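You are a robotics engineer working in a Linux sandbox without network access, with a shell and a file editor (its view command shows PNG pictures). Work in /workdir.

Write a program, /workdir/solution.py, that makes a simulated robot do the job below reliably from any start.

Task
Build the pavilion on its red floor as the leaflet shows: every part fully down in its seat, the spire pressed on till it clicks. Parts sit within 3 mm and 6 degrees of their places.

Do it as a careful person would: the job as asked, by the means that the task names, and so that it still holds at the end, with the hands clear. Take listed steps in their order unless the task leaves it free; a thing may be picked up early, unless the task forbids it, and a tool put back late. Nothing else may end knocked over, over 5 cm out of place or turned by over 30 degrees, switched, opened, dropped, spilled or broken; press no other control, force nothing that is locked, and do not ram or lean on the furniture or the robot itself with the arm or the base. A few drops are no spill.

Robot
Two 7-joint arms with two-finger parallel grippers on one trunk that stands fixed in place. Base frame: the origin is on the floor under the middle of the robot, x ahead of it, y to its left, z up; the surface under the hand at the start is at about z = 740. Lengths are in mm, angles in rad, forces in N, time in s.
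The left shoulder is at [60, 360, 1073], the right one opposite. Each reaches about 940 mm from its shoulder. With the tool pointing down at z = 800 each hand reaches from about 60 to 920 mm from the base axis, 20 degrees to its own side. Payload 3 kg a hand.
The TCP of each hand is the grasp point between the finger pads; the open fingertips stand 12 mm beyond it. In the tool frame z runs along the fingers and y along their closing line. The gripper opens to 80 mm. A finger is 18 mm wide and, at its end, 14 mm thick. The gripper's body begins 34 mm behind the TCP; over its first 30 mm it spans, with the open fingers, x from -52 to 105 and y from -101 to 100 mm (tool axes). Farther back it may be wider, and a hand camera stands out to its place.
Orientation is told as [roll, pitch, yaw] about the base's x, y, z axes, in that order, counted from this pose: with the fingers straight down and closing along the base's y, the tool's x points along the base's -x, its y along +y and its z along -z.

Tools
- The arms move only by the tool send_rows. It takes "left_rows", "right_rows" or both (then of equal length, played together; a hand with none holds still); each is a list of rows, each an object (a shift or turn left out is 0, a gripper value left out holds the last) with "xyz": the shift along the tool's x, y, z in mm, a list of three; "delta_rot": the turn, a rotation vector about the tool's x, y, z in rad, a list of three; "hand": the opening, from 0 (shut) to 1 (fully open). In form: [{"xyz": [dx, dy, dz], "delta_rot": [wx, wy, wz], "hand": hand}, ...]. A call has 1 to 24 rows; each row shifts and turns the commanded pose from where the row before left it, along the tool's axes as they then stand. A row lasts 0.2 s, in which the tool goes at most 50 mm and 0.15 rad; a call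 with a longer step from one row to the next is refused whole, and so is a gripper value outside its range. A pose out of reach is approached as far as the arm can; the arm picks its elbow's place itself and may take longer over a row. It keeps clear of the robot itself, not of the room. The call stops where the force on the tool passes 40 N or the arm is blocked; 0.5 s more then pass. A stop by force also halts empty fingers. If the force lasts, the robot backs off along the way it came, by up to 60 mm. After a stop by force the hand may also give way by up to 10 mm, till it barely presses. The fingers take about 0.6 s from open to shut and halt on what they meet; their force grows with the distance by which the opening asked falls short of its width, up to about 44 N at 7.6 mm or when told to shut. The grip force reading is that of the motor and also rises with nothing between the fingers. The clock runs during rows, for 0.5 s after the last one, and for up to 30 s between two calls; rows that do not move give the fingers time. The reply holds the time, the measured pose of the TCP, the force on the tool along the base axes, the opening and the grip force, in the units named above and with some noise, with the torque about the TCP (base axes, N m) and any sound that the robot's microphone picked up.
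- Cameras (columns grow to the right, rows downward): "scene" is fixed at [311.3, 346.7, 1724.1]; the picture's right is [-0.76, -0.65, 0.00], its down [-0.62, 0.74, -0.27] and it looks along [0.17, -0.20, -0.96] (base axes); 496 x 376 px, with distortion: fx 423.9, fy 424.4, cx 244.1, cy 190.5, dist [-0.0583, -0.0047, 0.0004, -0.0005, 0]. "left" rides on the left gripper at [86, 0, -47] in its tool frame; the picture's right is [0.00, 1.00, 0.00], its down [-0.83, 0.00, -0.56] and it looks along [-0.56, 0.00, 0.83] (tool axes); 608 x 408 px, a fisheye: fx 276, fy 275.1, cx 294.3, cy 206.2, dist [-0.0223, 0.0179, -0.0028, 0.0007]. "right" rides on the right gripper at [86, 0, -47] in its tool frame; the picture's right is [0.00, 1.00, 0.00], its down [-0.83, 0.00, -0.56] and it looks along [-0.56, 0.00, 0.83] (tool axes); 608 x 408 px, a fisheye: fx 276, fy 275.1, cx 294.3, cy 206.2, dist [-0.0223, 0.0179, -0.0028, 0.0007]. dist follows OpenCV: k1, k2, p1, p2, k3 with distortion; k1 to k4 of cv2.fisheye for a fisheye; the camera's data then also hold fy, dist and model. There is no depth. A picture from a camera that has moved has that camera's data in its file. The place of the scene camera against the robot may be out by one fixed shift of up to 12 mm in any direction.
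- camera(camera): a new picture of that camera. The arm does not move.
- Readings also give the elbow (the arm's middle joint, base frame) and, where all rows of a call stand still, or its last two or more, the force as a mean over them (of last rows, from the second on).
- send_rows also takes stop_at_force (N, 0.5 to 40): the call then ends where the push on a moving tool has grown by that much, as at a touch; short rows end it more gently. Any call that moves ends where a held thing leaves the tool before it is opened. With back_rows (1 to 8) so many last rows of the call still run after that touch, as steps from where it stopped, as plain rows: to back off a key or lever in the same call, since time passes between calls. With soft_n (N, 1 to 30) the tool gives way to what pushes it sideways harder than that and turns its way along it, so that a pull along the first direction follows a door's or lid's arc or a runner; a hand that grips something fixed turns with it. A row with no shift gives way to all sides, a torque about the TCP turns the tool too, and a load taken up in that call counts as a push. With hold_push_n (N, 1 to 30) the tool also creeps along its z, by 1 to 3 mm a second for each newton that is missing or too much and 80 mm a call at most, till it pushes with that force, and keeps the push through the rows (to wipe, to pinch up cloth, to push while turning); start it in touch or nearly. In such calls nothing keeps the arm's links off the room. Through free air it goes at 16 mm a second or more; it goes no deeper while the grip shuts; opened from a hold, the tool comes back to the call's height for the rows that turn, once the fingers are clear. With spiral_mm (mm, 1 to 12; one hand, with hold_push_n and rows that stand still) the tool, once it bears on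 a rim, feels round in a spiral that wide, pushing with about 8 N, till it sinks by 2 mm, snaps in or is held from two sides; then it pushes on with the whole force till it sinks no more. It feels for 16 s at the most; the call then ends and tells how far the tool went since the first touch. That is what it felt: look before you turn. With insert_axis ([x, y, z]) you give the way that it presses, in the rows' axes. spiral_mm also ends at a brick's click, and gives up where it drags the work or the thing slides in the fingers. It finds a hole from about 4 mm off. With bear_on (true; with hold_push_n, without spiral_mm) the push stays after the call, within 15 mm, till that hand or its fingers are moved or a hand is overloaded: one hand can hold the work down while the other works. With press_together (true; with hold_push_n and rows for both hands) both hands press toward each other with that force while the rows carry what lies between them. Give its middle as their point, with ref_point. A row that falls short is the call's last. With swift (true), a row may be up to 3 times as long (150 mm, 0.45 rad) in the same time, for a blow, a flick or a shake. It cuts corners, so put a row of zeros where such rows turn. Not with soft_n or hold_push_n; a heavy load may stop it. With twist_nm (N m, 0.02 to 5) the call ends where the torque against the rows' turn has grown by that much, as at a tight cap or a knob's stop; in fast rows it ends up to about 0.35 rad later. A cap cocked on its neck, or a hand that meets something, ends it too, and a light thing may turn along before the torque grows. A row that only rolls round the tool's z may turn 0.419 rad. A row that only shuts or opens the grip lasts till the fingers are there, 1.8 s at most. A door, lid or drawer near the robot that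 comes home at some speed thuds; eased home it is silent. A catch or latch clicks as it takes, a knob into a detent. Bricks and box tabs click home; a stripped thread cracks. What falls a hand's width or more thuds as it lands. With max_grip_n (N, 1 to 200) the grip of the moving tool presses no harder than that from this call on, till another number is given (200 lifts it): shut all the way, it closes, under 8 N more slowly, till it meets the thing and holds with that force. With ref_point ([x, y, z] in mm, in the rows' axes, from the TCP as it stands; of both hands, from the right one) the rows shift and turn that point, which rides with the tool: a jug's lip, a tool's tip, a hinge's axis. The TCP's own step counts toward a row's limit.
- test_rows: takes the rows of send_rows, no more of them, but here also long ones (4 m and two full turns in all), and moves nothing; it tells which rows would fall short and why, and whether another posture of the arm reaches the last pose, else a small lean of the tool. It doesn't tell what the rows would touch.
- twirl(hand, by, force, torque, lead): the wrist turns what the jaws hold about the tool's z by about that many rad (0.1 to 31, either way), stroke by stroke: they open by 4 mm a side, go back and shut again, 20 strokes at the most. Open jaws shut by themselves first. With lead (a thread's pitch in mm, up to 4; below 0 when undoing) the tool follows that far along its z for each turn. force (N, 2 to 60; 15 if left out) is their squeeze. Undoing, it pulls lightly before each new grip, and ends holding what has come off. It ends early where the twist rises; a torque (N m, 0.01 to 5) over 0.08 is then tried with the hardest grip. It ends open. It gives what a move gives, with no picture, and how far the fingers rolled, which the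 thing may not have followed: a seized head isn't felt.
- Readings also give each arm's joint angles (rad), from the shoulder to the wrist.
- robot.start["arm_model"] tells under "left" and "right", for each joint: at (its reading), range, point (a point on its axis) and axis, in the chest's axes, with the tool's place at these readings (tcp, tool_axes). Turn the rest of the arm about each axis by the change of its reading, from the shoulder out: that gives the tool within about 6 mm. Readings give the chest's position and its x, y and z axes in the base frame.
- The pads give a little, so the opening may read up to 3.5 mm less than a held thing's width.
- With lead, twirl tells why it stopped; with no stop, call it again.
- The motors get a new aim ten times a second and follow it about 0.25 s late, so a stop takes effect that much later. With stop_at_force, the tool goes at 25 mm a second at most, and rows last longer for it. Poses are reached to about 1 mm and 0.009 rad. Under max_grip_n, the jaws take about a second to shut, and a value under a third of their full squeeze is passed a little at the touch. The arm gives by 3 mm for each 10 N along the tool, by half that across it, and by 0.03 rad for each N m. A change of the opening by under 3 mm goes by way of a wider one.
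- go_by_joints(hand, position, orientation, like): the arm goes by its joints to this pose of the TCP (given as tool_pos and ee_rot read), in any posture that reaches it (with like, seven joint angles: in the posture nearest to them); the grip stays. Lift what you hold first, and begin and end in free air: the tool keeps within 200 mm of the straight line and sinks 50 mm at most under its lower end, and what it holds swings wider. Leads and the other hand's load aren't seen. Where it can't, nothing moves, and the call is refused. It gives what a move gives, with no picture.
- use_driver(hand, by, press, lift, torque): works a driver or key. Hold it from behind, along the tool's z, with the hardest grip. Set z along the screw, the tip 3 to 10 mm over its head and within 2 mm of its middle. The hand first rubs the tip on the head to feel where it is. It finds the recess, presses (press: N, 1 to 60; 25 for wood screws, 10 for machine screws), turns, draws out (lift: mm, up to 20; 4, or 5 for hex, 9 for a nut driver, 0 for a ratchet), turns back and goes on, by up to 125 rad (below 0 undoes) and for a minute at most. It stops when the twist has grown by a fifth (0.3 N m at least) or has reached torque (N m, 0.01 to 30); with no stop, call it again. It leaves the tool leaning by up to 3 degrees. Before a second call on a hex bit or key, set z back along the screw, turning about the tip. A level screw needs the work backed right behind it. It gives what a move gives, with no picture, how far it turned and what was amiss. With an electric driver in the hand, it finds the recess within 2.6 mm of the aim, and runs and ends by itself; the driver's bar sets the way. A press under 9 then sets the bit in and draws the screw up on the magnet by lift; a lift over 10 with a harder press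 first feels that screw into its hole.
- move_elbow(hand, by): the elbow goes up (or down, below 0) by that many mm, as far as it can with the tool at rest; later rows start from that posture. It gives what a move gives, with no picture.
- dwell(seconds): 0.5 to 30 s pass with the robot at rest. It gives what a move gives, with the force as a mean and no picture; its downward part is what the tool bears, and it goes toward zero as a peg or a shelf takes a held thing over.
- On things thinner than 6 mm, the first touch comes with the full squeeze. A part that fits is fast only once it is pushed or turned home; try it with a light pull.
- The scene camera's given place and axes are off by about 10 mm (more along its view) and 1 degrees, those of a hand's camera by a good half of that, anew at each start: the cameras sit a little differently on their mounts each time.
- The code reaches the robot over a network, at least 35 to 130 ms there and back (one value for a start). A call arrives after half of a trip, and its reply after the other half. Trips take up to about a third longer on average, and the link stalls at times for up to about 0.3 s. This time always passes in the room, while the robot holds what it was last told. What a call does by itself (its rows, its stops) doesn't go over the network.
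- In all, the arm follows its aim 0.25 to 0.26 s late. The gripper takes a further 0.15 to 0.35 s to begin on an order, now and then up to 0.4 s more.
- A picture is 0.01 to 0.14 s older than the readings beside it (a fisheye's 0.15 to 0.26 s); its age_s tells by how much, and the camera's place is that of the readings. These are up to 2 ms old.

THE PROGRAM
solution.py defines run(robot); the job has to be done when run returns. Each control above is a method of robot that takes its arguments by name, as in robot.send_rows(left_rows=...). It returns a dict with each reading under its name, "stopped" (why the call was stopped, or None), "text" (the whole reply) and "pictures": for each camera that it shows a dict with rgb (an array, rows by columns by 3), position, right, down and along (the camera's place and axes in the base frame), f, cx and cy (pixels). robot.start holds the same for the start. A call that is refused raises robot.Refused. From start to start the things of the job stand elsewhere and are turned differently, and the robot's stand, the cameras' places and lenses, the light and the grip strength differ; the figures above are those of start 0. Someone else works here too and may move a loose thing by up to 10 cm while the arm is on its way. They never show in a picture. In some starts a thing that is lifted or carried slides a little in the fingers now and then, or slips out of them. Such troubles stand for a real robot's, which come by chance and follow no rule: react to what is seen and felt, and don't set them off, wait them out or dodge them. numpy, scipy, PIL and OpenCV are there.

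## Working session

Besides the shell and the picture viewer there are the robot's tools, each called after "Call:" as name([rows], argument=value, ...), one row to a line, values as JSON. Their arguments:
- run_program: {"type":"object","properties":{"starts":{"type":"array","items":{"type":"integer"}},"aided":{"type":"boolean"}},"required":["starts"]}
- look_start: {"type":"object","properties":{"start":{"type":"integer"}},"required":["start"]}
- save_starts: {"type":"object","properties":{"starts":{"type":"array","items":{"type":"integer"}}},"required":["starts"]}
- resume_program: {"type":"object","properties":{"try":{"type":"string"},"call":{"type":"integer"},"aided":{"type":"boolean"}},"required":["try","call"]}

Start 0 reads:
time_s: 0.0
left_tool_pos: [318.2, 366.0, 1093.6]
left_ee_rot: [0.0, 0.0, 0.0]
left_contact_force: [0.1, -0.1, 0.1]
left_moment: [-0.01, 0.05, 0.0]
left_gripper_width: 80.1
left_finger_force: 0.1
left_joint angles: [0.068, -1.005, -0.075, 2.815, -0.066, 1.332, 0.044]
left_elbow: [-159.4, 380.8, 1312.5]
right_tool_pos: [559.2, -15.4, 984.9]
right_ee_rot: [0.0, 0.0, 0.0]
right_contact_force: [-0.2, 0.8, 0.5]
right_moment: [0.0, -0.01, 0.0]
right_gripper_width: 80.0
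right_finger_force: 0.2
right_joint angles: [0.525, 0.264, 0.084, 1.951, -0.028, 0.927, 0.623]
right_elbow: [197.5, -272.0, 1355.4]
chest position: [-0.0, 0.2, 1073.1]
chest axes: [[1.0, 0.0, 0.0], [0.0, 1.0, 0.0], [0.0, 0.0, 1.0]]
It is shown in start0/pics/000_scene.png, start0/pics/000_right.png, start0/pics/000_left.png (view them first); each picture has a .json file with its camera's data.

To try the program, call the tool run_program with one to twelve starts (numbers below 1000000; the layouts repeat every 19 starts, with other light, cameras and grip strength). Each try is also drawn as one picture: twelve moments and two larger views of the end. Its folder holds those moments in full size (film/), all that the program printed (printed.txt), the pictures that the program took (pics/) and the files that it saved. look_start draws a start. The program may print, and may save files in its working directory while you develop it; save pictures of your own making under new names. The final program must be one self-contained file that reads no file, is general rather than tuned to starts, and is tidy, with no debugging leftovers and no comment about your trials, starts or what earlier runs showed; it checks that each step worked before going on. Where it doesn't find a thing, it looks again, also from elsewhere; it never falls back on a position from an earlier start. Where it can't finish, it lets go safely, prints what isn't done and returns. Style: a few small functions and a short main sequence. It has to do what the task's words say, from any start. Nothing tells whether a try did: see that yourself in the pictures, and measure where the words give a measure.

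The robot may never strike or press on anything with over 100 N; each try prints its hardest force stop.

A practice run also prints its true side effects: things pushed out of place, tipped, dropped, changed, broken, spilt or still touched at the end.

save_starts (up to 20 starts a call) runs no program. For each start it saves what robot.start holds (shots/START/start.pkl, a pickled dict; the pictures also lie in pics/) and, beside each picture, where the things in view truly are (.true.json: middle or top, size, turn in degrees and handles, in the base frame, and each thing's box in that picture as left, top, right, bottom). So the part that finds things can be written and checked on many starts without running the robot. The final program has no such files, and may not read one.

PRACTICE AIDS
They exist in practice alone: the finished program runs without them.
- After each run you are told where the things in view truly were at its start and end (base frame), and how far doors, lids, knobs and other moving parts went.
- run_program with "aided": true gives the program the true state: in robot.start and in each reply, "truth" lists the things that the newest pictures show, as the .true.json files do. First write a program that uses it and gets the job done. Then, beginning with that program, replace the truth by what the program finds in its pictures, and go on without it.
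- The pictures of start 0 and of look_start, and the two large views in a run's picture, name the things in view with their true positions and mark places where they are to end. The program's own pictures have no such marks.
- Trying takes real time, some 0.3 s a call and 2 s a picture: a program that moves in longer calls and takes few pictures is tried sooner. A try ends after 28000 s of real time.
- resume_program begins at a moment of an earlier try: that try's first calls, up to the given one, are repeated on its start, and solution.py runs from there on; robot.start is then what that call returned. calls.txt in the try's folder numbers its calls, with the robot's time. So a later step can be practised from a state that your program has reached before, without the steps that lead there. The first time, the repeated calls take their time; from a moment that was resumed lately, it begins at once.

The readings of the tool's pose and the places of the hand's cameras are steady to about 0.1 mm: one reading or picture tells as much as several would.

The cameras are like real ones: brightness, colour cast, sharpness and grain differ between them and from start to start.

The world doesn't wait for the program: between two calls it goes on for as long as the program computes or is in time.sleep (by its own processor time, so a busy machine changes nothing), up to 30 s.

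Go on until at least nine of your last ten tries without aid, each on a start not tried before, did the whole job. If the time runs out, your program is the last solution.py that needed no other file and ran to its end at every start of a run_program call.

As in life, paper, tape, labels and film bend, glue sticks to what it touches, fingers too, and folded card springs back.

```bash
cd /workdir; ls -laR . | head -50; cat start0/pics/*.json; nproc; free -g; python3 -c "import cv2, scipy, numpy; print(cv2.__version__, scipy.__version__, numpy.__version__)"; python3 --version
```

```text
.:
total 16
drwxr-xr-x  4 agent agent 4096 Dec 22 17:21 .
drwxr-xr-x 22 root  root  4096 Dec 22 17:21 ..
drwxr-xr-x  2 agent agent 4096 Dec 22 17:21 pics
drwxr-xr-x  3 agent agent 4096 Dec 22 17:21 start0

./pics:
total 8
drwxr-xr-x 2 agent agent 4096 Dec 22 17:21 .
drwxr-xr-x 4 agent agent 4096 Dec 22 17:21 ..

./start0:
total 12
drwxr-xr-x 3 agent agent 4096 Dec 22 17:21 .
drwxr-xr-x 4 agent agent 4096 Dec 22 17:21 ..
drwxr-xr-x 2 agent agent 4096 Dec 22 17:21 pics

./start0/pics:
total 908
drwxr-xr-x 2 agent agent   4096 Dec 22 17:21 .
drwxr-xr-x 3 agent agent   4096 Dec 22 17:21 ..
-rw-r--r-- 1 agent agent    271 Jan  1  1970 000_left.json
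-rw-r--r-- 1 agent agent 313575 Jan  1  1970 000_left.png
-rw-r--r-- 1 agent agent    272 Jan  1  1970 000_right.json
-rw-r--r-- 1 agent agent 310834 Jan  1  1970 000_right.png
-rw-r--r-- 1 agent agent    277 Jan  1  1970 000_scene.json
-rw-r--r-- 1 agent agent 279646 Jan  1  1970 000_scene.png
{"position": [232.4, 365.9, 1140.1], "right": [0.0012, 1.0, -0.0008], "down": [0.8264, -0.0006, 0.5631], "along": [0.5631, -0.0013, -0.8264], "f": 276.0, "cx": 294.3, "cy": 206.2, "fy": 275.1, "dist": [-0.0223, 0.0179, -0.0028, 0.0007], "model": "fisheye", "age_s": 0.18}{"position": [473.7, -14.7, 1032.1], "right": [0.0014, 1.0, -0.0005], "down": [0.8263, -0.0009, 0.5633], "along": [0.5633, -0.0012, -0.8263], "f": 276.0, "cx": 294.3, "cy": 206.2, "fy": 275.1, "dist": [-0.0223, 0.0179, -0.0028, 0.0007], "model": "fisheye", "age_s": 0.242}{"position": [311.3, 346.7, 1724.1], "right": [-0.7628, -0.6467, 0.0], "down": [-0.6234, 0.7354, -0.2656], "along": [0.1718, -0.2026, -0.9641], "f": 423.9, "cx": 244.1, "cy": 190.5, "fy": 424.4, "dist": [-0.0583, -0.0047, 0.0004, -0.0005, 0], "model": "radial", "age_s": 0.034}2
               total        used        free      shared  buff/cache   available
Mem:               3           0           3           0           0           3
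Swap:              0           0           0
4.12.0 1.16.1 2.3.5
Python 3.13.15
```

View /workdir/start0/pics/000_scene.png

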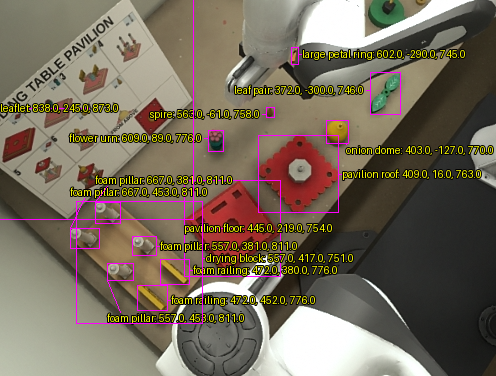

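View /workdir/start0/pics/000_right.png

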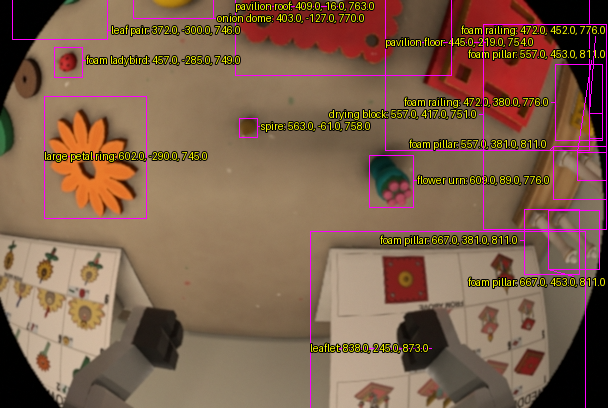

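View /workdir/start0/pics/000_left.png

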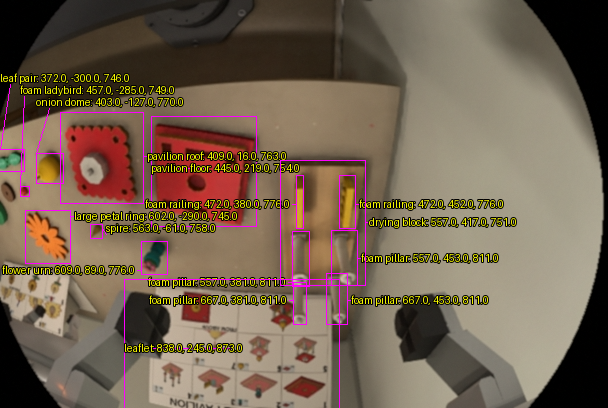

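Call:
save_starts(starts=[0,1,2,3,4,5,6,7,8,9,10,11,12,13,14,15,16,17,18])

```text
shots/0: start.pkl, pics/000_scene.true.json, pics/000_right.true.json, pics/000_left.true.json
shots/1: start.pkl, pics/000_scene.true.json, pics/000_right.true.json, pics/000_left.true.json
shots/2: start.pkl, pics/000_scene.true.json, pics/000_right.true.json, pics/000_left.true.json
shots/3: start.pkl, pics/000_scene.true.json, pics/000_right.true.json, pics/000_left.true.json
shots/4: start.pkl, pics/000_scene.true.json, pics/000_right.true.json, pics/000_left.true.json
shots/5: start.pkl, pics/000_scene.true.json, pics/000_right.true.json, pics/000_left.true.json
shots/6: start.pkl, pics/000_scene.true.json, pics/000_right.true.json, pics/000_left.true.json
shots/7: start.pkl, pics/000_scene.true.json, pics/000_right.true.json, pics/000_left.true.json
shots/8: start.pkl, pics/000_scene.true.json, pics/000_right.true.json, pics/000_left.true.json
shots/9: start.pkl, pics/000_scene.true.json, pics/000_right.true.json, pics/000_left.true.json
shots/10: start.pkl, pics/000_scene.true.json, pics/000_right.true.json, pics/000_left.true.json
shots/11: start.pkl, pics/000_scene.true.json, pics/000_right.true.json, pics/000_left.true.json
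shots/12: start.pkl, pics/000_scene.true.json, pics/000_right.true.json, pics/000_left.true.json
shots/13: start.pkl, pics/000_scene.true.json, pics/000_right.true.json, pics/000_left.true.json
shots/14: start.pkl, pics/000_scene.true.json, pics/000_right.true.json, pics/000_left.true.json
shots/15: start.pkl, pics/000_scene.true.json, pics/000_right.true.json, pics/000_left.true.json
shots/16: start.pkl, pics/000_scene.true.json, pics/000_right.true.json, pics/000_left.true.json
shots/17: start.pkl, pics/000_scene.true.json, pics/000_right.true.json, pics/000_left.true.json
shots/18: start.pkl, pics/000_scene.true.json, pics/000_right.true.json, pics/000_left.true.json
```

```bash
cd /workdir; ls shots/0 shots/0/pics; cat shots/0/pics/000_scene.true.json; echo; python3 -c "
import pickle
d=pickle.load(open('shots/0/start.pkl','rb'))
for k,v in d.items():
    if k=='pictures':
        for c,p in v.items(): print(c,{a:(b if a!='rgb' else b.shape) for a,b in p.items()})
    else: print(k,':',v)
"
```

```text
shots/0:
pics
start.pkl

shots/0/pics:
000_left.json
000_left.png
000_left.true.json
000_right.json
000_right.png
000_right.true.json
000_scene.json
000_scene.png
000_scene.true.json
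{"time_s": 0.0, "things": [{"name": "pavilion floor", "centre": [445.0, 219.0, 754.0], "size": [160.0, 160.0, 28.0], "yaw": -13.0, "tilt": 0, "foot_top_z": [740.0, 768.0], "box": [184, 180, 280, 276]}, {"name": "foam pillar", "centre": [557.0, 453.0, 811.0], "size": [24.0, 24.0, 126.0], "yaw": -90.0, "tilt": 0, "foot_top_z": [748.0, 874.0], "box": [107, 263, 133, 280]}, {"name": "foam pillar", "centre": [557.0, 381.0, 811.0], "size": [24.0, 24.0, 126.0], "yaw": -90.0, "tilt": 0, "foot_top_z": [748.0, 874.0], "box": [132, 236, 156, 255]}, {"name": "foam pillar", "centre": [667.0, 453.0, 811.0], "size": [24.0, 24.0, 126.0], "yaw": -90.0, "tilt": 0, "foot_top_z": [748.0, 874.0], "box": [70, 228, 99, 248]}, {"name": "foam pillar", "centre": [667.0, 381.0, 811.0], "size": [24.0, 24.0, 126.0], "yaw": -90.0, "tilt": 0, "foot_top_z": [748.0, 874.0], "box": [95, 202, 120, 223]}, {"name": "foam railing", "centre": [472.0, 452.0, 776.0], "size": [10.0, 70.0, 55.0], "yaw": -90.0, "tilt": 0, "foot_top_z": [748.0, 803.0], "box": [137, 285, 167, 310]}, {"name": "foam railing", "centre": [472.0, 380.0, 776.0], "size": [10.0, 70.0, 55.0], "yaw": -90.0, "tilt": 0, "foot_top_z": [748.0, 803.0], "box": [160, 259, 189, 284]}, {"name": "flower urn", "centre": [609.0, 89.0, 776.0], "size": [37.0, 35.0, 72.0], "yaw": 125.0, "tilt": 0, "foot_top_z": [740.0, 812.0], "box": [208, 130, 223, 151]}, {"name": "pavilion roof", "centre": [409.0, 16.0, 763.0], "size": [147.0, 147.0, 46.0], "yaw": -98.0, "tilt": 0, "foot_top_z": [740.0, 786.0], "box": [258, 135, 338, 212]}, {"name": "onion dome", "centre": [403.0, -127.0, 770.0], "size": [55.0, 52.0, 60.0], "yaw": -92.0, "tilt": 0, "foot_top_z": [740.0, 800.0], "box": [326, 120, 348, 143]}, {"name": "spire", "centre": [563.0, -61.0, 758.0], "size": [17.0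, 17.0, 36.0], "yaw": -49.0, "tilt": 0, "foot_top_z": [740.0, 776.0], "box": [266, 107, 274, 117]}, {"name": "large petal ring", "centre": [602.0, -290.0, 745.0], "size": [158.0, 158.0, 11.0], "yaw": -82.0, "tilt": 0, "foot_top_z": [740.0, 751.0], "box": [291, 47, 298, 64]}, {"name": "foam ladybird", "centre": [457.0, -285.0, 749.0], "size": [23.0, 23.0, 18.0], "yaw": -90.0, "tilt": 0, "foot_top_z": [740.0, 758.0]}, {"name": "leaflet", "centre": [838.0, 245.0, 873.0], "size": [420.0, 193.0, 265.0], "yaw": -93.0, "tilt": 0, "foot_top_z": [740.0, 1005.0], "box": [-14, -5, 193, 219]}, {"name": "leaf pair", "centre": [372.0, -300.0, 746.0], "size": [136.0, 43.0, 12.0], "yaw": -96.0, "tilt": 0, "foot_top_z": [740.0, 752.0], "box": [370, 72, 400, 114]}, {"name": "drying block", "centre": [557.0, 417.0, 751.0], "size": [130.0, 270.0, 22.0], "yaw": -90.0, "tilt": 0, "foot_top_z": [740.0, 762.0], "box": [76, 201, 202, 323]}]}
stopped : None
text : time_s: 0.0
left_tool_pos: [318.2, 366.0, 1093.6]
left_ee_rot: [0.0, 0.0, 0.0]
left_contact_force: [0.1, -0.1, 0.1]
left_moment: [-0.01, 0.05, 0.0]
left_gripper_width: 80.1
left_finger_force: 0.1
left_joint angles: [0.068, -1.005, -0.075, 2.815, -0.066, 1.332, 0.044]
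left_elbow: [-159.4, 380.8, 1312.5]
right_tool_pos: [559.2, -15.4, 984.9]
right_ee_rot: [0.0, 0.0, 0.0]
right_contact_force: [-0.2, 0.8, 0.5]
right_moment: [0.0, -0.01, 0.0]
right_gripper_width: 80.0
right_finger_force: 0.2
right_joint angles: [0.525, 0.264, 0.084, 1.951, -0.028, 0.927, 0.623]
right_elbow: [197.5, -272.0, 1355.4]
chest position: [-0.0, 0.2, 1073.1]
chest axes: [[1.0, 0.0, 0.0], [0.0, 1.0, 0.0], [0.0, 0.0, 1.0]]
time_s : 0.0
left_tool_pos : [318.2, 366.0, 1093.6]
left_ee_rot : [0.0, 0.0, 0.0]
left_contact_force : [0.1, -0.1, 0.1]
left_moment : [-0.01, 0.05, 0.0]
left_gripper_width : 80.1
left_finger_force : 0.1
left_joint angles : [0.068, -1.005, -0.075, 2.815, -0.066, 1.332, 0.044]
left_elbow : [-159.4, 380.8, 1312.5]
right_tool_pos : [559.2, -15.4, 984.9]
right_ee_rot : [0.0, 0.0, 0.0]
right_contact_force : [-0.2, 0.8, 0.5]
right_moment : [0.0, -0.01, 0.0]
right_gripper_width : 80.0
right_finger_force : 0.2
right_joint angles : [0.525, 0.264, 0.084, 1.951, -0.028, 0.927, 0.623]
right_elbow : [197.5, -272.0, 1355.4]
chest position : [-0.0, 0.2, 1073.1]
chest axes : [[1.0, 0.0, 0.0], [0.0, 1.0, 0.0], [0.0, 0.0, 1.0]]
scene {'position': array([ 311.3,  346.7, 1724.1]), 'right': array([-0.7628, -0.6467,  0.    ]), 'down': array([-0.6234,  0.7354, -0.2656]), 'along': array([ 0.1718, -0.2026, -0.9641]), 'f': 423.9, 'cx': 244.1, 'cy': 190.5, 'fy': 424.4, 'dist': array([-0.0583, -0.0047,  0.0004, -0.0005,  0.    ]), 'model': 'radial', 'age_s': 0.034, 'rgb': (376, 496, 3)}
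right {'position': array([ 473.7,  -14.7, 1032.1]), 'right': array([ 1.4e-03,  1.0e+00, -5.0e-04]), 'down': array([ 0.8263, -0.0009,  0.5633]), 'along': array([ 0.5633, -0.0012, -0.8263]), 'f': 276.0, 'cx': 294.3, 'cy': 206.2, 'fy': 275.1, 'dist': array([-0.0223,  0.0179, -0.0028,  0.0007]), 'model': 'fisheye', 'age_s': 0.242, 'rgb': (408, 608, 3)}
left {'position': array([ 232.4,  365.9, 1140.1]), 'right': array([ 1.2e-03,  1.0e+00, -8.0e-04]), 'down': array([ 8.264e-01, -6.000e-04,  5.631e-01]), 'along': array([ 0.5631, -0.0013, -0.8264]), 'f': 276.0, 'cx': 294.3, 'cy': 206.2, 'fy': 275.1, 'dist': array([-0.0223,  0.0179, -0.0028,  0.0007]), 'model': 'fisheye', 'age_s': 0.18, 'rgb': (408, 608, 3)}
arm_model : {'left': {'at': [0.06842, -1.00566, -0.07575, 2.81557, -0.06597, 1.33099, 0.04363], 'range': [[-2.86234, 2.86234], [-1.72788, 1.72788], [-2.86234, 2.86234], [0.10472, 3.03687], [-2.86234, 2.86234], [-0.57596, 3.12414], [-3.64774, 2.07694]], 'point': [[60.0, 360.0, 0.0], [60.0, 360.0, 0.0], [-206.2, 378.2, 169.2], [-161.9, 381.5, 238.7], [230.6, 369.8, 227.4], [230.6, 369.8, 227.4], [318.5, 366.0, 120.4]], 'axis': [[0.0, 0.0, -1.0], [0.0683, 0.9977, 0.0], [0.8425, -0.0577, -0.5356], [0.0277, 0.9976, -0.064], [-0.9704, 0.0422, 0.2376], [0.0434, 0.9991, 0.0001], [0.0002, -0.0001, 1.0]], 'slides': [False, False, False, False, False, False, False], 'tcp': [318.4, 366.0, 20.4], 'tool_axes': [[-1.0, -0.0002, 0.0002], [-0.0002, 1.0, 0.0001], [-0.0002, 0.0001, -1.0]]}, 'right': {'at': [0.52534, 0.26424, 0.08378, 1.95198, -0.0274, 0.92625, 0.62273], 'range': [[-2.86234, 2.86234], [-1.72788, 1.72788], [-2.86234, 2.86234], [0.10472, 3.03687], [-2.86234, 2.86234], [-0.57596, 3.12414], [-3.64774, 2.07694]], 'point': [[60.0, -360.0, 0.0], [60.0, -360.0, 0.0], [131.4, -318.6, 305.0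], [196.6, -272.8, 283.6], [487.5, -66.8, 118.8], [487.5, -66.8, 118.8], [559.0, -15.4, 11.8]], 'axis': [[0.0, 0.0, 1.0], [-0.5015, 0.8652, 0.0], [0.226, 0.131, 0.9653], [-0.5696, 0.8216, 0.0218], [0.6494, 0.4662, -0.6007], [-0.5832, 0.8123, 0.0], [0.0001, 0.0, -1.0]], 'slides': [False, False, False, False, False, False, False], 'tcp': [559.0, -15.4, -88.2], 'tool_axes': [[-1.0, 0.0, -0.0001], [0.0, 1.0, 0.0], [0.0001, 0.0, -1.0]]}}
```

```bash
cd /workdir; python3 -c "
import json,pickle
for s in range(19):
    T={}
    for c in ['scene','left','right']:
        for t in json.load(open(f'shots/{s}/pics/000_{c}.true.json'))['things']:
            T[(t['name'],tuple(t['centre']))]=t
    d=pickle.load(open(f'shots/{s}/start.pkl','rb'))
    print('== ',s, d['left_tool_pos'], d['right_tool_pos'], d['chest position'], d['pictures']['scene']['position'], d['pictures']['scene']['along'])
    for k,t in sorted(T.items()):
        print('   ',t['name'],t['centre'],t['size'],t['yaw'],t['tilt'],t['foot_top_z'], t.get('handles',''))
" > truth.txt; head -150 truth.txt
python3 -c "
from PIL import Image
W=Image.new('RGB',(496*4,376*5))
for s in range(19):
    W.paste(Image.open(f'shots/{s}/pics/000_scene.png'),((s%4)*496,(s//4)*376))
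W.save('pics/scenes.png')
"
```

```text
==  0 [318.2, 366.0, 1093.6] [559.2, -15.4, 984.9] [-0.0, 0.2, 1073.1] [ 311.3  346.7 1724.1] [ 0.1718 -0.2026 -0.9641]
    drying block [557.0, 417.0, 751.0] [130.0, 270.0, 22.0] -90.0 0 [740.0, 762.0] 
    flower urn [609.0, 89.0, 776.0] [37.0, 35.0, 72.0] 125.0 0 [740.0, 812.0] 
    foam ladybird [457.0, -285.0, 749.0] [23.0, 23.0, 18.0] -90.0 0 [740.0, 758.0] 
    foam pillar [557.0, 381.0, 811.0] [24.0, 24.0, 126.0] -90.0 0 [748.0, 874.0] 
    foam pillar [557.0, 453.0, 811.0] [24.0, 24.0, 126.0] -90.0 0 [748.0, 874.0] 
    foam pillar [667.0, 381.0, 811.0] [24.0, 24.0, 126.0] -90.0 0 [748.0, 874.0] 
    foam pillar [667.0, 453.0, 811.0] [24.0, 24.0, 126.0] -90.0 0 [748.0, 874.0] 
    foam railing [472.0, 380.0, 776.0] [10.0, 70.0, 55.0] -90.0 0 [748.0, 803.0] 
    foam railing [472.0, 452.0, 776.0] [10.0, 70.0, 55.0] -90.0 0 [748.0, 803.0] 
    large petal ring [602.0, -290.0, 745.0] [158.0, 158.0, 11.0] -82.0 0 [740.0, 751.0] 
    leaf pair [372.0, -300.0, 746.0] [136.0, 43.0, 12.0] -96.0 0 [740.0, 752.0] 
    leaflet [838.0, 245.0, 873.0] [420.0, 193.0, 265.0] -93.0 0 [740.0, 1005.0] 
    onion dome [403.0, -127.0, 770.0] [55.0, 52.0, 60.0] -92.0 0 [740.0, 800.0] 
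    pavilion floor [445.0, 219.0, 754.0] [160.0, 160.0, 28.0] -13.0 0 [740.0, 768.0] 
    pavilion roof [409.0, 16.0, 763.0] [147.0, 147.0, 46.0] -98.0 0 [740.0, 786.0] 
    spire [563.0, -61.0, 758.0] [17.0, 17.0, 36.0] -49.0 0 [740.0, 776.0] 
==  1 [461.8, 475.4, 1063.2] [694.1, -39.5, 1005.3] [-0.2, -0.0, 1072.9] [ 282.2   53.1 1722.2] [ 0.2919  0.3234 -0.9001]
    drying block [623.0, 435.0, 751.0] [130.0, 270.0, 22.0] -97.0 0 [740.0, 762.0] 
    flower urn [460.0, 260.0, 776.0] [37.0, 35.0, 72.0] 124.0 0 [740.0, 812.0] 
    foam ladybird [557.0, -235.0, 749.0] [23.0, 23.0, 18.0] -90.0 0 [740.0, 758.0] 
    foam pillar [618.0, 400.0, 811.0] [24.0, 24.0, 126.0] -97.0 0 [748.0, 874.0] 
    foam pillar [627.0, 471.0, 811.0] [24.0, 24.0, 126.0] -97.0 0 [748.0, 874.0] 
    foam pillar [727.0, 386.0, 811.0] [24.0, 24.0, 126.0] -97.0 0 [748.0, 874.0] 
    foam pillar [736.0, 457.0, 811.0] [24.0, 24.0, 126.0] -97.0 0 [748.0, 874.0] 
    foam railing [534.0, 410.0, 776.0] [10.0, 70.0, 55.0] -97.0 0 [748.0, 803.0] 
    foam railing [543.0, 482.0, 776.0] [10.0, 70.0, 55.0] -97.0 0 [748.0, 803.0] 
    large petal ring [702.0, -240.0, 745.0] [158.0, 158.0, 11.0] -82.0 0 [740.0, 751.0] 
    leaf pair [472.0, -250.0, 746.0] [136.0, 43.0, 12.0] -96.0 0 [740.0, 752.0] 
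    onion dome [558.0, 55.0, 770.0] [55.0, 52.0, 60.0] 79.0 0 [740.0, 800.0] 
    pavilion floor [657.0, 224.0, 754.0] [160.0, 160.0, 28.0] -142.0 0 [740.0, 768.0] 
    pavilion roof [766.0, -31.0, 763.0] [147.0, 147.0, 46.0] 86.0 0 [740.0, 786.0] 
    seed disc [557.0, -325.0, 746.0] [56.0, 56.0, 12.0] -90.0 0 [740.0, 752.0] 
    spire [575.0, -13.0, 758.0] [17.0, 17.0, 36.0] 131.0 0 [740.0, 776.0] 
==  2 [452.5, 481.1, 1092.3] [408.8, -38.5, 1082.8] [-0.1, 0.1, 1072.9] [ 374.1  293.8 1775. ] [ 0.1635 -0.0094 -0.9865]
    drying block [614.0, 472.0, 751.0] [130.0, 270.0, 22.0] -123.0 0 [740.0, 762.0] 
    flower urn [461.0, 137.0, 776.0] [37.0, 35.0, 72.0] 94.0 0 [740.0, 812.0] 
    foam ladybird [557.0, -185.0, 749.0] [23.0, 23.0, 18.0] -90.0 0 [740.0, 758.0] 
    foam pillar [594.0, 441.0, 811.0] [24.0, 24.0, 126.0] -123.0 0 [748.0, 874.0] 
    foam pillar [633.0, 502.0, 811.0] [24.0, 24.0, 126.0] -123.0 0 [748.0, 874.0] 
    foam pillar [686.0, 381.0, 811.0] [24.0, 24.0, 126.0] -123.0 0 [748.0, 874.0] 
    foam pillar [726.0, 442.0, 811.0] [24.0, 24.0, 126.0] -123.0 0 [748.0, 874.0] 
    foam railing [523.0, 488.0, 776.0] [10.0, 70.0, 55.0] -123.0 0 [748.0, 803.0] 
    foam railing [562.0, 548.0, 776.0] [10.0, 70.0, 55.0] -123.0 0 [748.0, 803.0] 
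    leaf pair [472.0, -200.0, 746.0] [136.0, 43.0, 12.0] -96.0 0 [740.0, 752.0] 
    onion dome [501.0, 6.0, 770.0] [55.0, 52.0, 60.0] -140.0 0 [740.0, 800.0] 
    pavilion floor [650.0, 233.0, 754.0] [160.0, 160.0, 28.0] -174.0 0 [740.0, 768.0] 
    pavilion roof [721.0, 18.0, 763.0] [147.0, 147.0, 46.0] -111.0 0 [740.0, 786.0] 
    seed disc [557.0, -275.0, 746.0] [56.0, 56.0, 12.0] -90.0 0 [740.0, 752.0] 
    spire [560.0, 72.0, 758.0] [17.0, 17.0, 36.0] 116.0 0 [740.0, 776.0] 
==  3 [522.1, 383.6, 1057.4] [479.9, -71.8, 1028.2] [-0.0, -0.1, 1073.1] [ 351.8  -45.3 1727. ] [ 0.2464  0.2927 -0.9239]
    drying block [581.0, 403.0, 751.0] [130.0, 270.0, 22.0] -80.0 0 [740.0, 762.0] 
    flower urn [493.0, 24.0, 776.0] [37.0, 35.0, 72.0] 44.0 0 [740.0, 812.0] 
    foam ladybird [557.0, -285.0, 749.0] [23.0, 23.0, 18.0] -90.0 0 [740.0, 758.0] 
    foam pillar [575.0, 438.0, 811.0] [24.0, 24.0, 126.0] -80.0 0 [748.0, 874.0] 
    foam pillar [587.0, 367.0, 811.0] [24.0, 24.0, 126.0] -80.0 0 [748.0, 874.0] 
    foam pillar [683.0, 458.0, 811.0] [24.0, 24.0, 126.0] -80.0 0 [748.0, 874.0] 
    foam pillar [696.0, 387.0, 811.0] [24.0, 24.0, 126.0] -80.0 0 [748.0, 874.0] 
    foam railing [491.0, 423.0, 776.0] [10.0, 70.0, 55.0] -80.0 0 [748.0, 803.0] 
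    foam railing [504.0, 352.0, 776.0] [10.0, 70.0, 55.0] -80.0 0 [748.0, 803.0] 
    large petal ring [702.0, -290.0, 745.0] [158.0, 158.0, 11.0] -82.0 0 [740.0, 751.0] 
    leaf pair [472.0, -300.0, 746.0] [136.0, 43.0, 12.0] -96.0 0 [740.0, 752.0] 
    onion dome [564.0, 231.0, 770.0] [55.0, 52.0, 60.0] -87.0 0 [740.0, 800.0] 
    pavilion floor [694.0, 172.0, 754.0] [160.0, 160.0, 28.0] -87.0 0 [740.0, 768.0] 
    pavilion roof [696.0, -68.0, 763.0] [147.0, 147.0, 46.0] -115.0 0 [740.0, 786.0] 
    seed disc [557.0, -375.0, 746.0] [56.0, 56.0, 12.0] -90.0 0 [740.0, 752.0] 
    spire [554.0, 128.0, 758.0] [17.0, 17.0, 36.0] -40.0 0 [740.0, 776.0] 
==  4 [407.2, 347.0, 1013.3] [484.8, -18.3, 1087.2] [0.1, -0.1, 1072.9] [ 470.   399.2 1670.4] [ 0.2522 -0.2664 -0.9303]
    drying block [701.0, 412.0, 751.0] [130.0, 270.0, 22.0] -83.0 0 [740.0, 762.0] 
    flower urn [569.0, 141.0, 776.0] [37.0, 35.0, 72.0] 104.0 0 [740.0, 812.0] 
    foam ladybird [607.0, -285.0, 749.0] [23.0, 23.0, 18.0] -90.0 0 [740.0, 758.0] 
    foam pillar [696.0, 448.0, 811.0] [24.0, 24.0, 126.0] -83.0 0 [748.0, 874.0] 
    foam pillar [705.0, 377.0, 811.0] [24.0, 24.0, 126.0] -83.0 0 [748.0, 874.0] 
    foam pillar [806.0, 461.0, 811.0] [24.0, 24.0, 126.0] -83.0 0 [748.0, 874.0] 
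    foam pillar [814.0, 390.0, 811.0] [24.0, 24.0, 126.0] -83.0 0 [748.0, 874.0] 
    foam railing [612.0, 438.0, 776.0] [10.0, 70.0, 55.0] -83.0 0 [748.0, 803.0] 
    foam railing [621.0, 366.0, 776.0] [10.0, 70.0, 55.0] -83.0 0 [748.0, 803.0] 
    leaf pair [522.0, -300.0, 746.0] [136.0, 43.0, 12.0] -96.0 0 [740.0, 752.0] 
    onion dome [595.0, -197.0, 770.0] [55.0, 52.0, 60.0] 177.0 0 [740.0, 800.0] 
    pavilion floor [705.0, 204.0, 754.0] [160.0, 160.0, 28.0] -80.0 0 [740.0, 768.0] 
    pavilion roof [773.0, -32.0, 763.0] [147.0, 147.0, 46.0] 49.0 0 [740.0, 786.0] 
    spire [632.0, -17.0, 758.0] [17.0, 17.0, 36.0] 140.0 0 [740.0, 776.0] 
==  5 [391.0, 400.5, 989.8] [572.7, -8.7, 1063.3] [0.2, -0.1, 1073.0] [ 429.5  274.7 1721.6] [ 0.2129 -0.0625 -0.9751]
    drying block [690.0, 405.0, 751.0] [130.0, 270.0, 22.0] -100.0 0 [740.0, 762.0] 
    flower urn [567.0, -158.0, 776.0] [37.0, 35.0, 72.0] -122.0 0 [740.0, 812.0] 
    foam ladybird [607.0, -285.0, 749.0] [23.0, 23.0, 18.0] -90.0 0 [740.0, 758.0] 
    foam pillar [684.0, 370.0, 811.0] [24.0, 24.0, 126.0] -100.0 0 [748.0, 874.0] 
    foam pillar [697.0, 441.0, 811.0] [24.0, 24.0, 126.0] -100.0 0 [748.0, 874.0] 
    foam pillar [792.0, 350.0, 811.0] [24.0, 24.0, 126.0] -100.0 0 [748.0, 874.0] 
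    foam pillar [805.0, 421.0, 811.0] [24.0, 24.0, 126.0] -100.0 0 [748.0, 874.0] 
    foam railing [600.0, 385.0, 776.0] [10.0, 70.0, 55.0] -100.0 0 [748.0, 803.0] 
    foam railing [613.0, 456.0, 776.0] [10.0, 70.0, 55.0] -100.0 0 [748.0, 803.0] 
    leaf pair [522.0, -300.0, 746.0] [136.0, 43.0, 12.0] -96.0 0 [740.0, 752.0] 
    onion dome [582.0, -23.0, 770.0] [55.0, 52.0, 60.0] -89.0 0 [740.0, 800.0] 
    pavilion floor [711.0, 162.0, 754.0] [160.0, 160.0, 28.0] 78.0 0 [740.0, 768.0] 
    pavilion roof [750.0, -56.0, 763.0] [147.0, 147.0, 46.0] -143.0 0 [740.0, 786.0] 
    spire [501.0, 150.0, 758.0] [17.0, 17.0, 36.0] 169.0 0 [740.0, 776.0] 
==  6 [372.0, 357.5, 1031.3] [503.9, -102.4, 1062.0] [-0.1, -0.0, 1073.1] [ 341.4  238.7 1699.6] [ 0.3345 -0.0884 -0.9382]
    drying block [647.0, 362.0, 751.0] [130.0, 270.0, 22.0] -102.0 0 [740.0, 762.0] 
    flower urn [445.0, 313.0, 776.0] [37.0, 35.0, 72.0] -11.0 0 [740.0, 812.0] 
    foam ladybird [557.0, -285.0, 749.0] [23.0, 23.0, 18.0] -90.0 0 [740.0, 758.0] 
    foam pillar [640.0, 327.0, 811.0] [24.0, 24.0, 126.0] -102.0 0 [748.0, 874.0] 
    foam pillar [655.0, 397.0, 811.0] [24.0, 24.0, 126.0] -102.0 0 [748.0, 874.0] 
    foam pillar [748.0, 304.0, 811.0] [24.0, 24.0, 126.0] -102.0 0 [748.0, 874.0] 
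    foam pillar [762.0, 375.0, 811.0] [24.0, 24.0, 126.0] -102.0 0 [748.0, 874.0] 
    foam railing [557.0, 344.0, 776.0] [10.0, 70.0, 55.0] -102.0 0 [748.0, 803.0] 
    foam railing [571.0, 415.0, 776.0] [10.0, 70.0, 55.0] -102.0 0 [748.0, 803.0] 
    large petal ring [702.0, -290.0, 745.0] [158.0, 158.0, 11.0] -82.0 0 [740.0, 751.0] 
    leaf pair [472.0, -300.0, 746.0] [136.0, 43.0, 12.0] -96.0 0 [740.0, 752.0] 
    onion dome [472.0, 93.0, 770.0] [55.0, 52.0, 60.0] 135.0 0 [740.0, 800.0] 
    pavilion floor [630.0, 171.0, 754.0] [160.0, 160.0, 28.0] -92.0 0 [740.0, 768.0] 
    pavilion roof [746.0, -24.0, 763.0] [147.0, 147.0, 46.0] -103.0 0 [740.0, 786.0] 
    seed disc [557.0, -375.0, 746.0] [56.0, 56.0, 12.0] -90.0 0 [740.0, 752.0] 
    spire [586.0, -3.0, 758.0] [17.0, 17.0, 36.0] 83.0 0 [740.0, 776.0] 
==  7 [366.3, 479.0, 1090.7] [484.4, 25.1, 1045.2] [0.0, 0.0, 1072.9] [ 386.7  329.6 1764.1] [ 0.1936 -0.0925 -0.9767]
    drying block [522.0, 474.0, 751.0] [130.0, 270.0, 22.0] -101.0 0 [740.0, 762.0] 
    flower urn [416.0, 257.0, 776.0] [37.0, 35.0, 72.0] -36.0 0 [740.0, 812.0] 
    foam ladybird [507.0, -185.0, 749.0] [23.0, 23.0, 18.0] -90.0 0 [740.0, 758.0] 
    foam pillar [515.0, 439.0, 811.0] [24.0, 24.0, 126.0] -101.0 0 [748.0, 874.0] 
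    foam pillar [529.0, 509.0, 811.0] [24.0, 24.0, 126.0] -101.0 0 [748.0, 874.0] 
    foam pillar [622.0, 417.0, 811.0] [24.0, 24.0, 126.0] -101.0 0 [748.0, 874.0] 
    foam pillar [637.0, 488.0, 811.0] [24.0, 24.0, 126.0] -101.0 0 [748.0, 874.0] 
    foam railing [431.0, 455.0, 776.0] [10.0, 70.0, 55.0] -101.0 0 [748.0, 803.0] 
    foam railing [445.0, 526.0, 776.0] [10.0, 70.0, 55.0] -101.0 0 [748.0, 803.0] 
    large petal ring [652.0, -190.0, 745.0] [158.0, 158.0, 11.0] -82.0 0 [740.0, 751.0] 
    leaf pair [422.0, -200.0, 746.0] [136.0, 43.0, 12.0] -96.0 0 [740.0, 752.0] 
    onion dome [396.0, 63.0, 770.0] [55.0, 52.0, 60.0] 92.0 0 [740.0, 800.0] 
    pavilion floor [638.0, 260.0, 754.0] [160.0, 160.0, 28.0] 19.0 0 [740.0, 768.0] 
    pavilion roof [552.0, 49.0, 763.0] [147.0, 147.0, 46.0] -71.0 0 [740.0, 786.0] 
    seed disc [507.0, -275.0, 746.0] [56.0, 56.0, 12.0] -90.0 0 [740.0, 752.0] 
    spire [495.0, 253.0, 758.0] [17.0, 17.0, 36.0] -140.0 0 [740.0, 776.0] 
==  8 [424.9, 428.5, 1016.5] [618.8, -16.4, 1075.7] [-0.2, 0.0, 1072.9] [ 405.3  170.1 1799.9] [ 0.1856  0.0444 -0.9816]
    drying block [525.0, 478.0, 751.0] [130.0, 270.0, 22.0] -82.0 0 [740.0, 762.0] 
    flower urn [408.0, 326.0, 776.0] [37.0, 35.0, 72.0] 114.0 0 [740.0, 812.0] 
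    foam ladybird [507.0, -235.0, 749.0] [23.0, 23.0, 18.0] -90.0 0 [740.0, 758.0] 
    foam pillar [520.0, 514.0, 811.0] [24.0, 24.0, 126.0] -82.0 0 [748.0, 874.0] 
    foam pillar [530.0, 443.0, 811.0] [24.0, 24.0, 126.0] -82.0 0 [748.0, 874.0] 
    foam pillar [629.0, 530.0, 811.0] [24.0, 24.0, 126.0] -82.0 0 [748.0, 874.0] 
    foam pillar [639.0, 459.0, 811.0] [24.0, 24.0, 126.0] -82.0 0 [748.0, 874.0] 
    foam railing [436.0, 502.0, 776.0] [10.0, 70.0, 55.0] -82.0 0 [748.0, 803.0] 
    foam railing [446.0, 430.0, 776.0] [10.0, 70.0, 55.0] -82.0 0 [748.0, 803.0] 
    large petal ring [652.0, -240.0, 745.0] [158.0, 158.0, 11.0] -82.0 0 [740.0, 751.0] 
    leaf pair [422.0, -250.0, 746.0] [136.0, 43.0, 12.0] -96.0 0 [740.0, 752.0] 
    leaflet [925.0, 189.0, 873.0] [420.0, 193.0, 265.0] -89.0 0 [740.0, 1005.0] 
    onion dome [458.0, 18.0, 770.0] [55.0, 52.0, 60.0] 115.0 0 [740.0, 800.0] 
    pavilion floor [548.0, 228.0, 754.0] [160.0, 160.0, 28.0] -93.0 0 [740.0, 768.0] 
    pavilion roof [724.0, -8.0, 763.0] [147.0, 147.0, 46.0] 171.0 0 [740.0, 786.0] 
    spire [623.0, 114.0, 758.0] [17.0, 17.0, 36.0] 58.0 0 [740.0, 776.0] 
==  9 [480.5, 369.9, 1040.6] [673.7, -38.5, 1003.0] [-0.0, -0.0, 1072.8] [ 456.1  458.2 1664.5] [ 0.2037 -0.2479 -0.9471]
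    drying block [705.0, 456.0, 751.0] [130.0, 270.0, 22.0] -97.0 0 [740.0, 762.0] 
```

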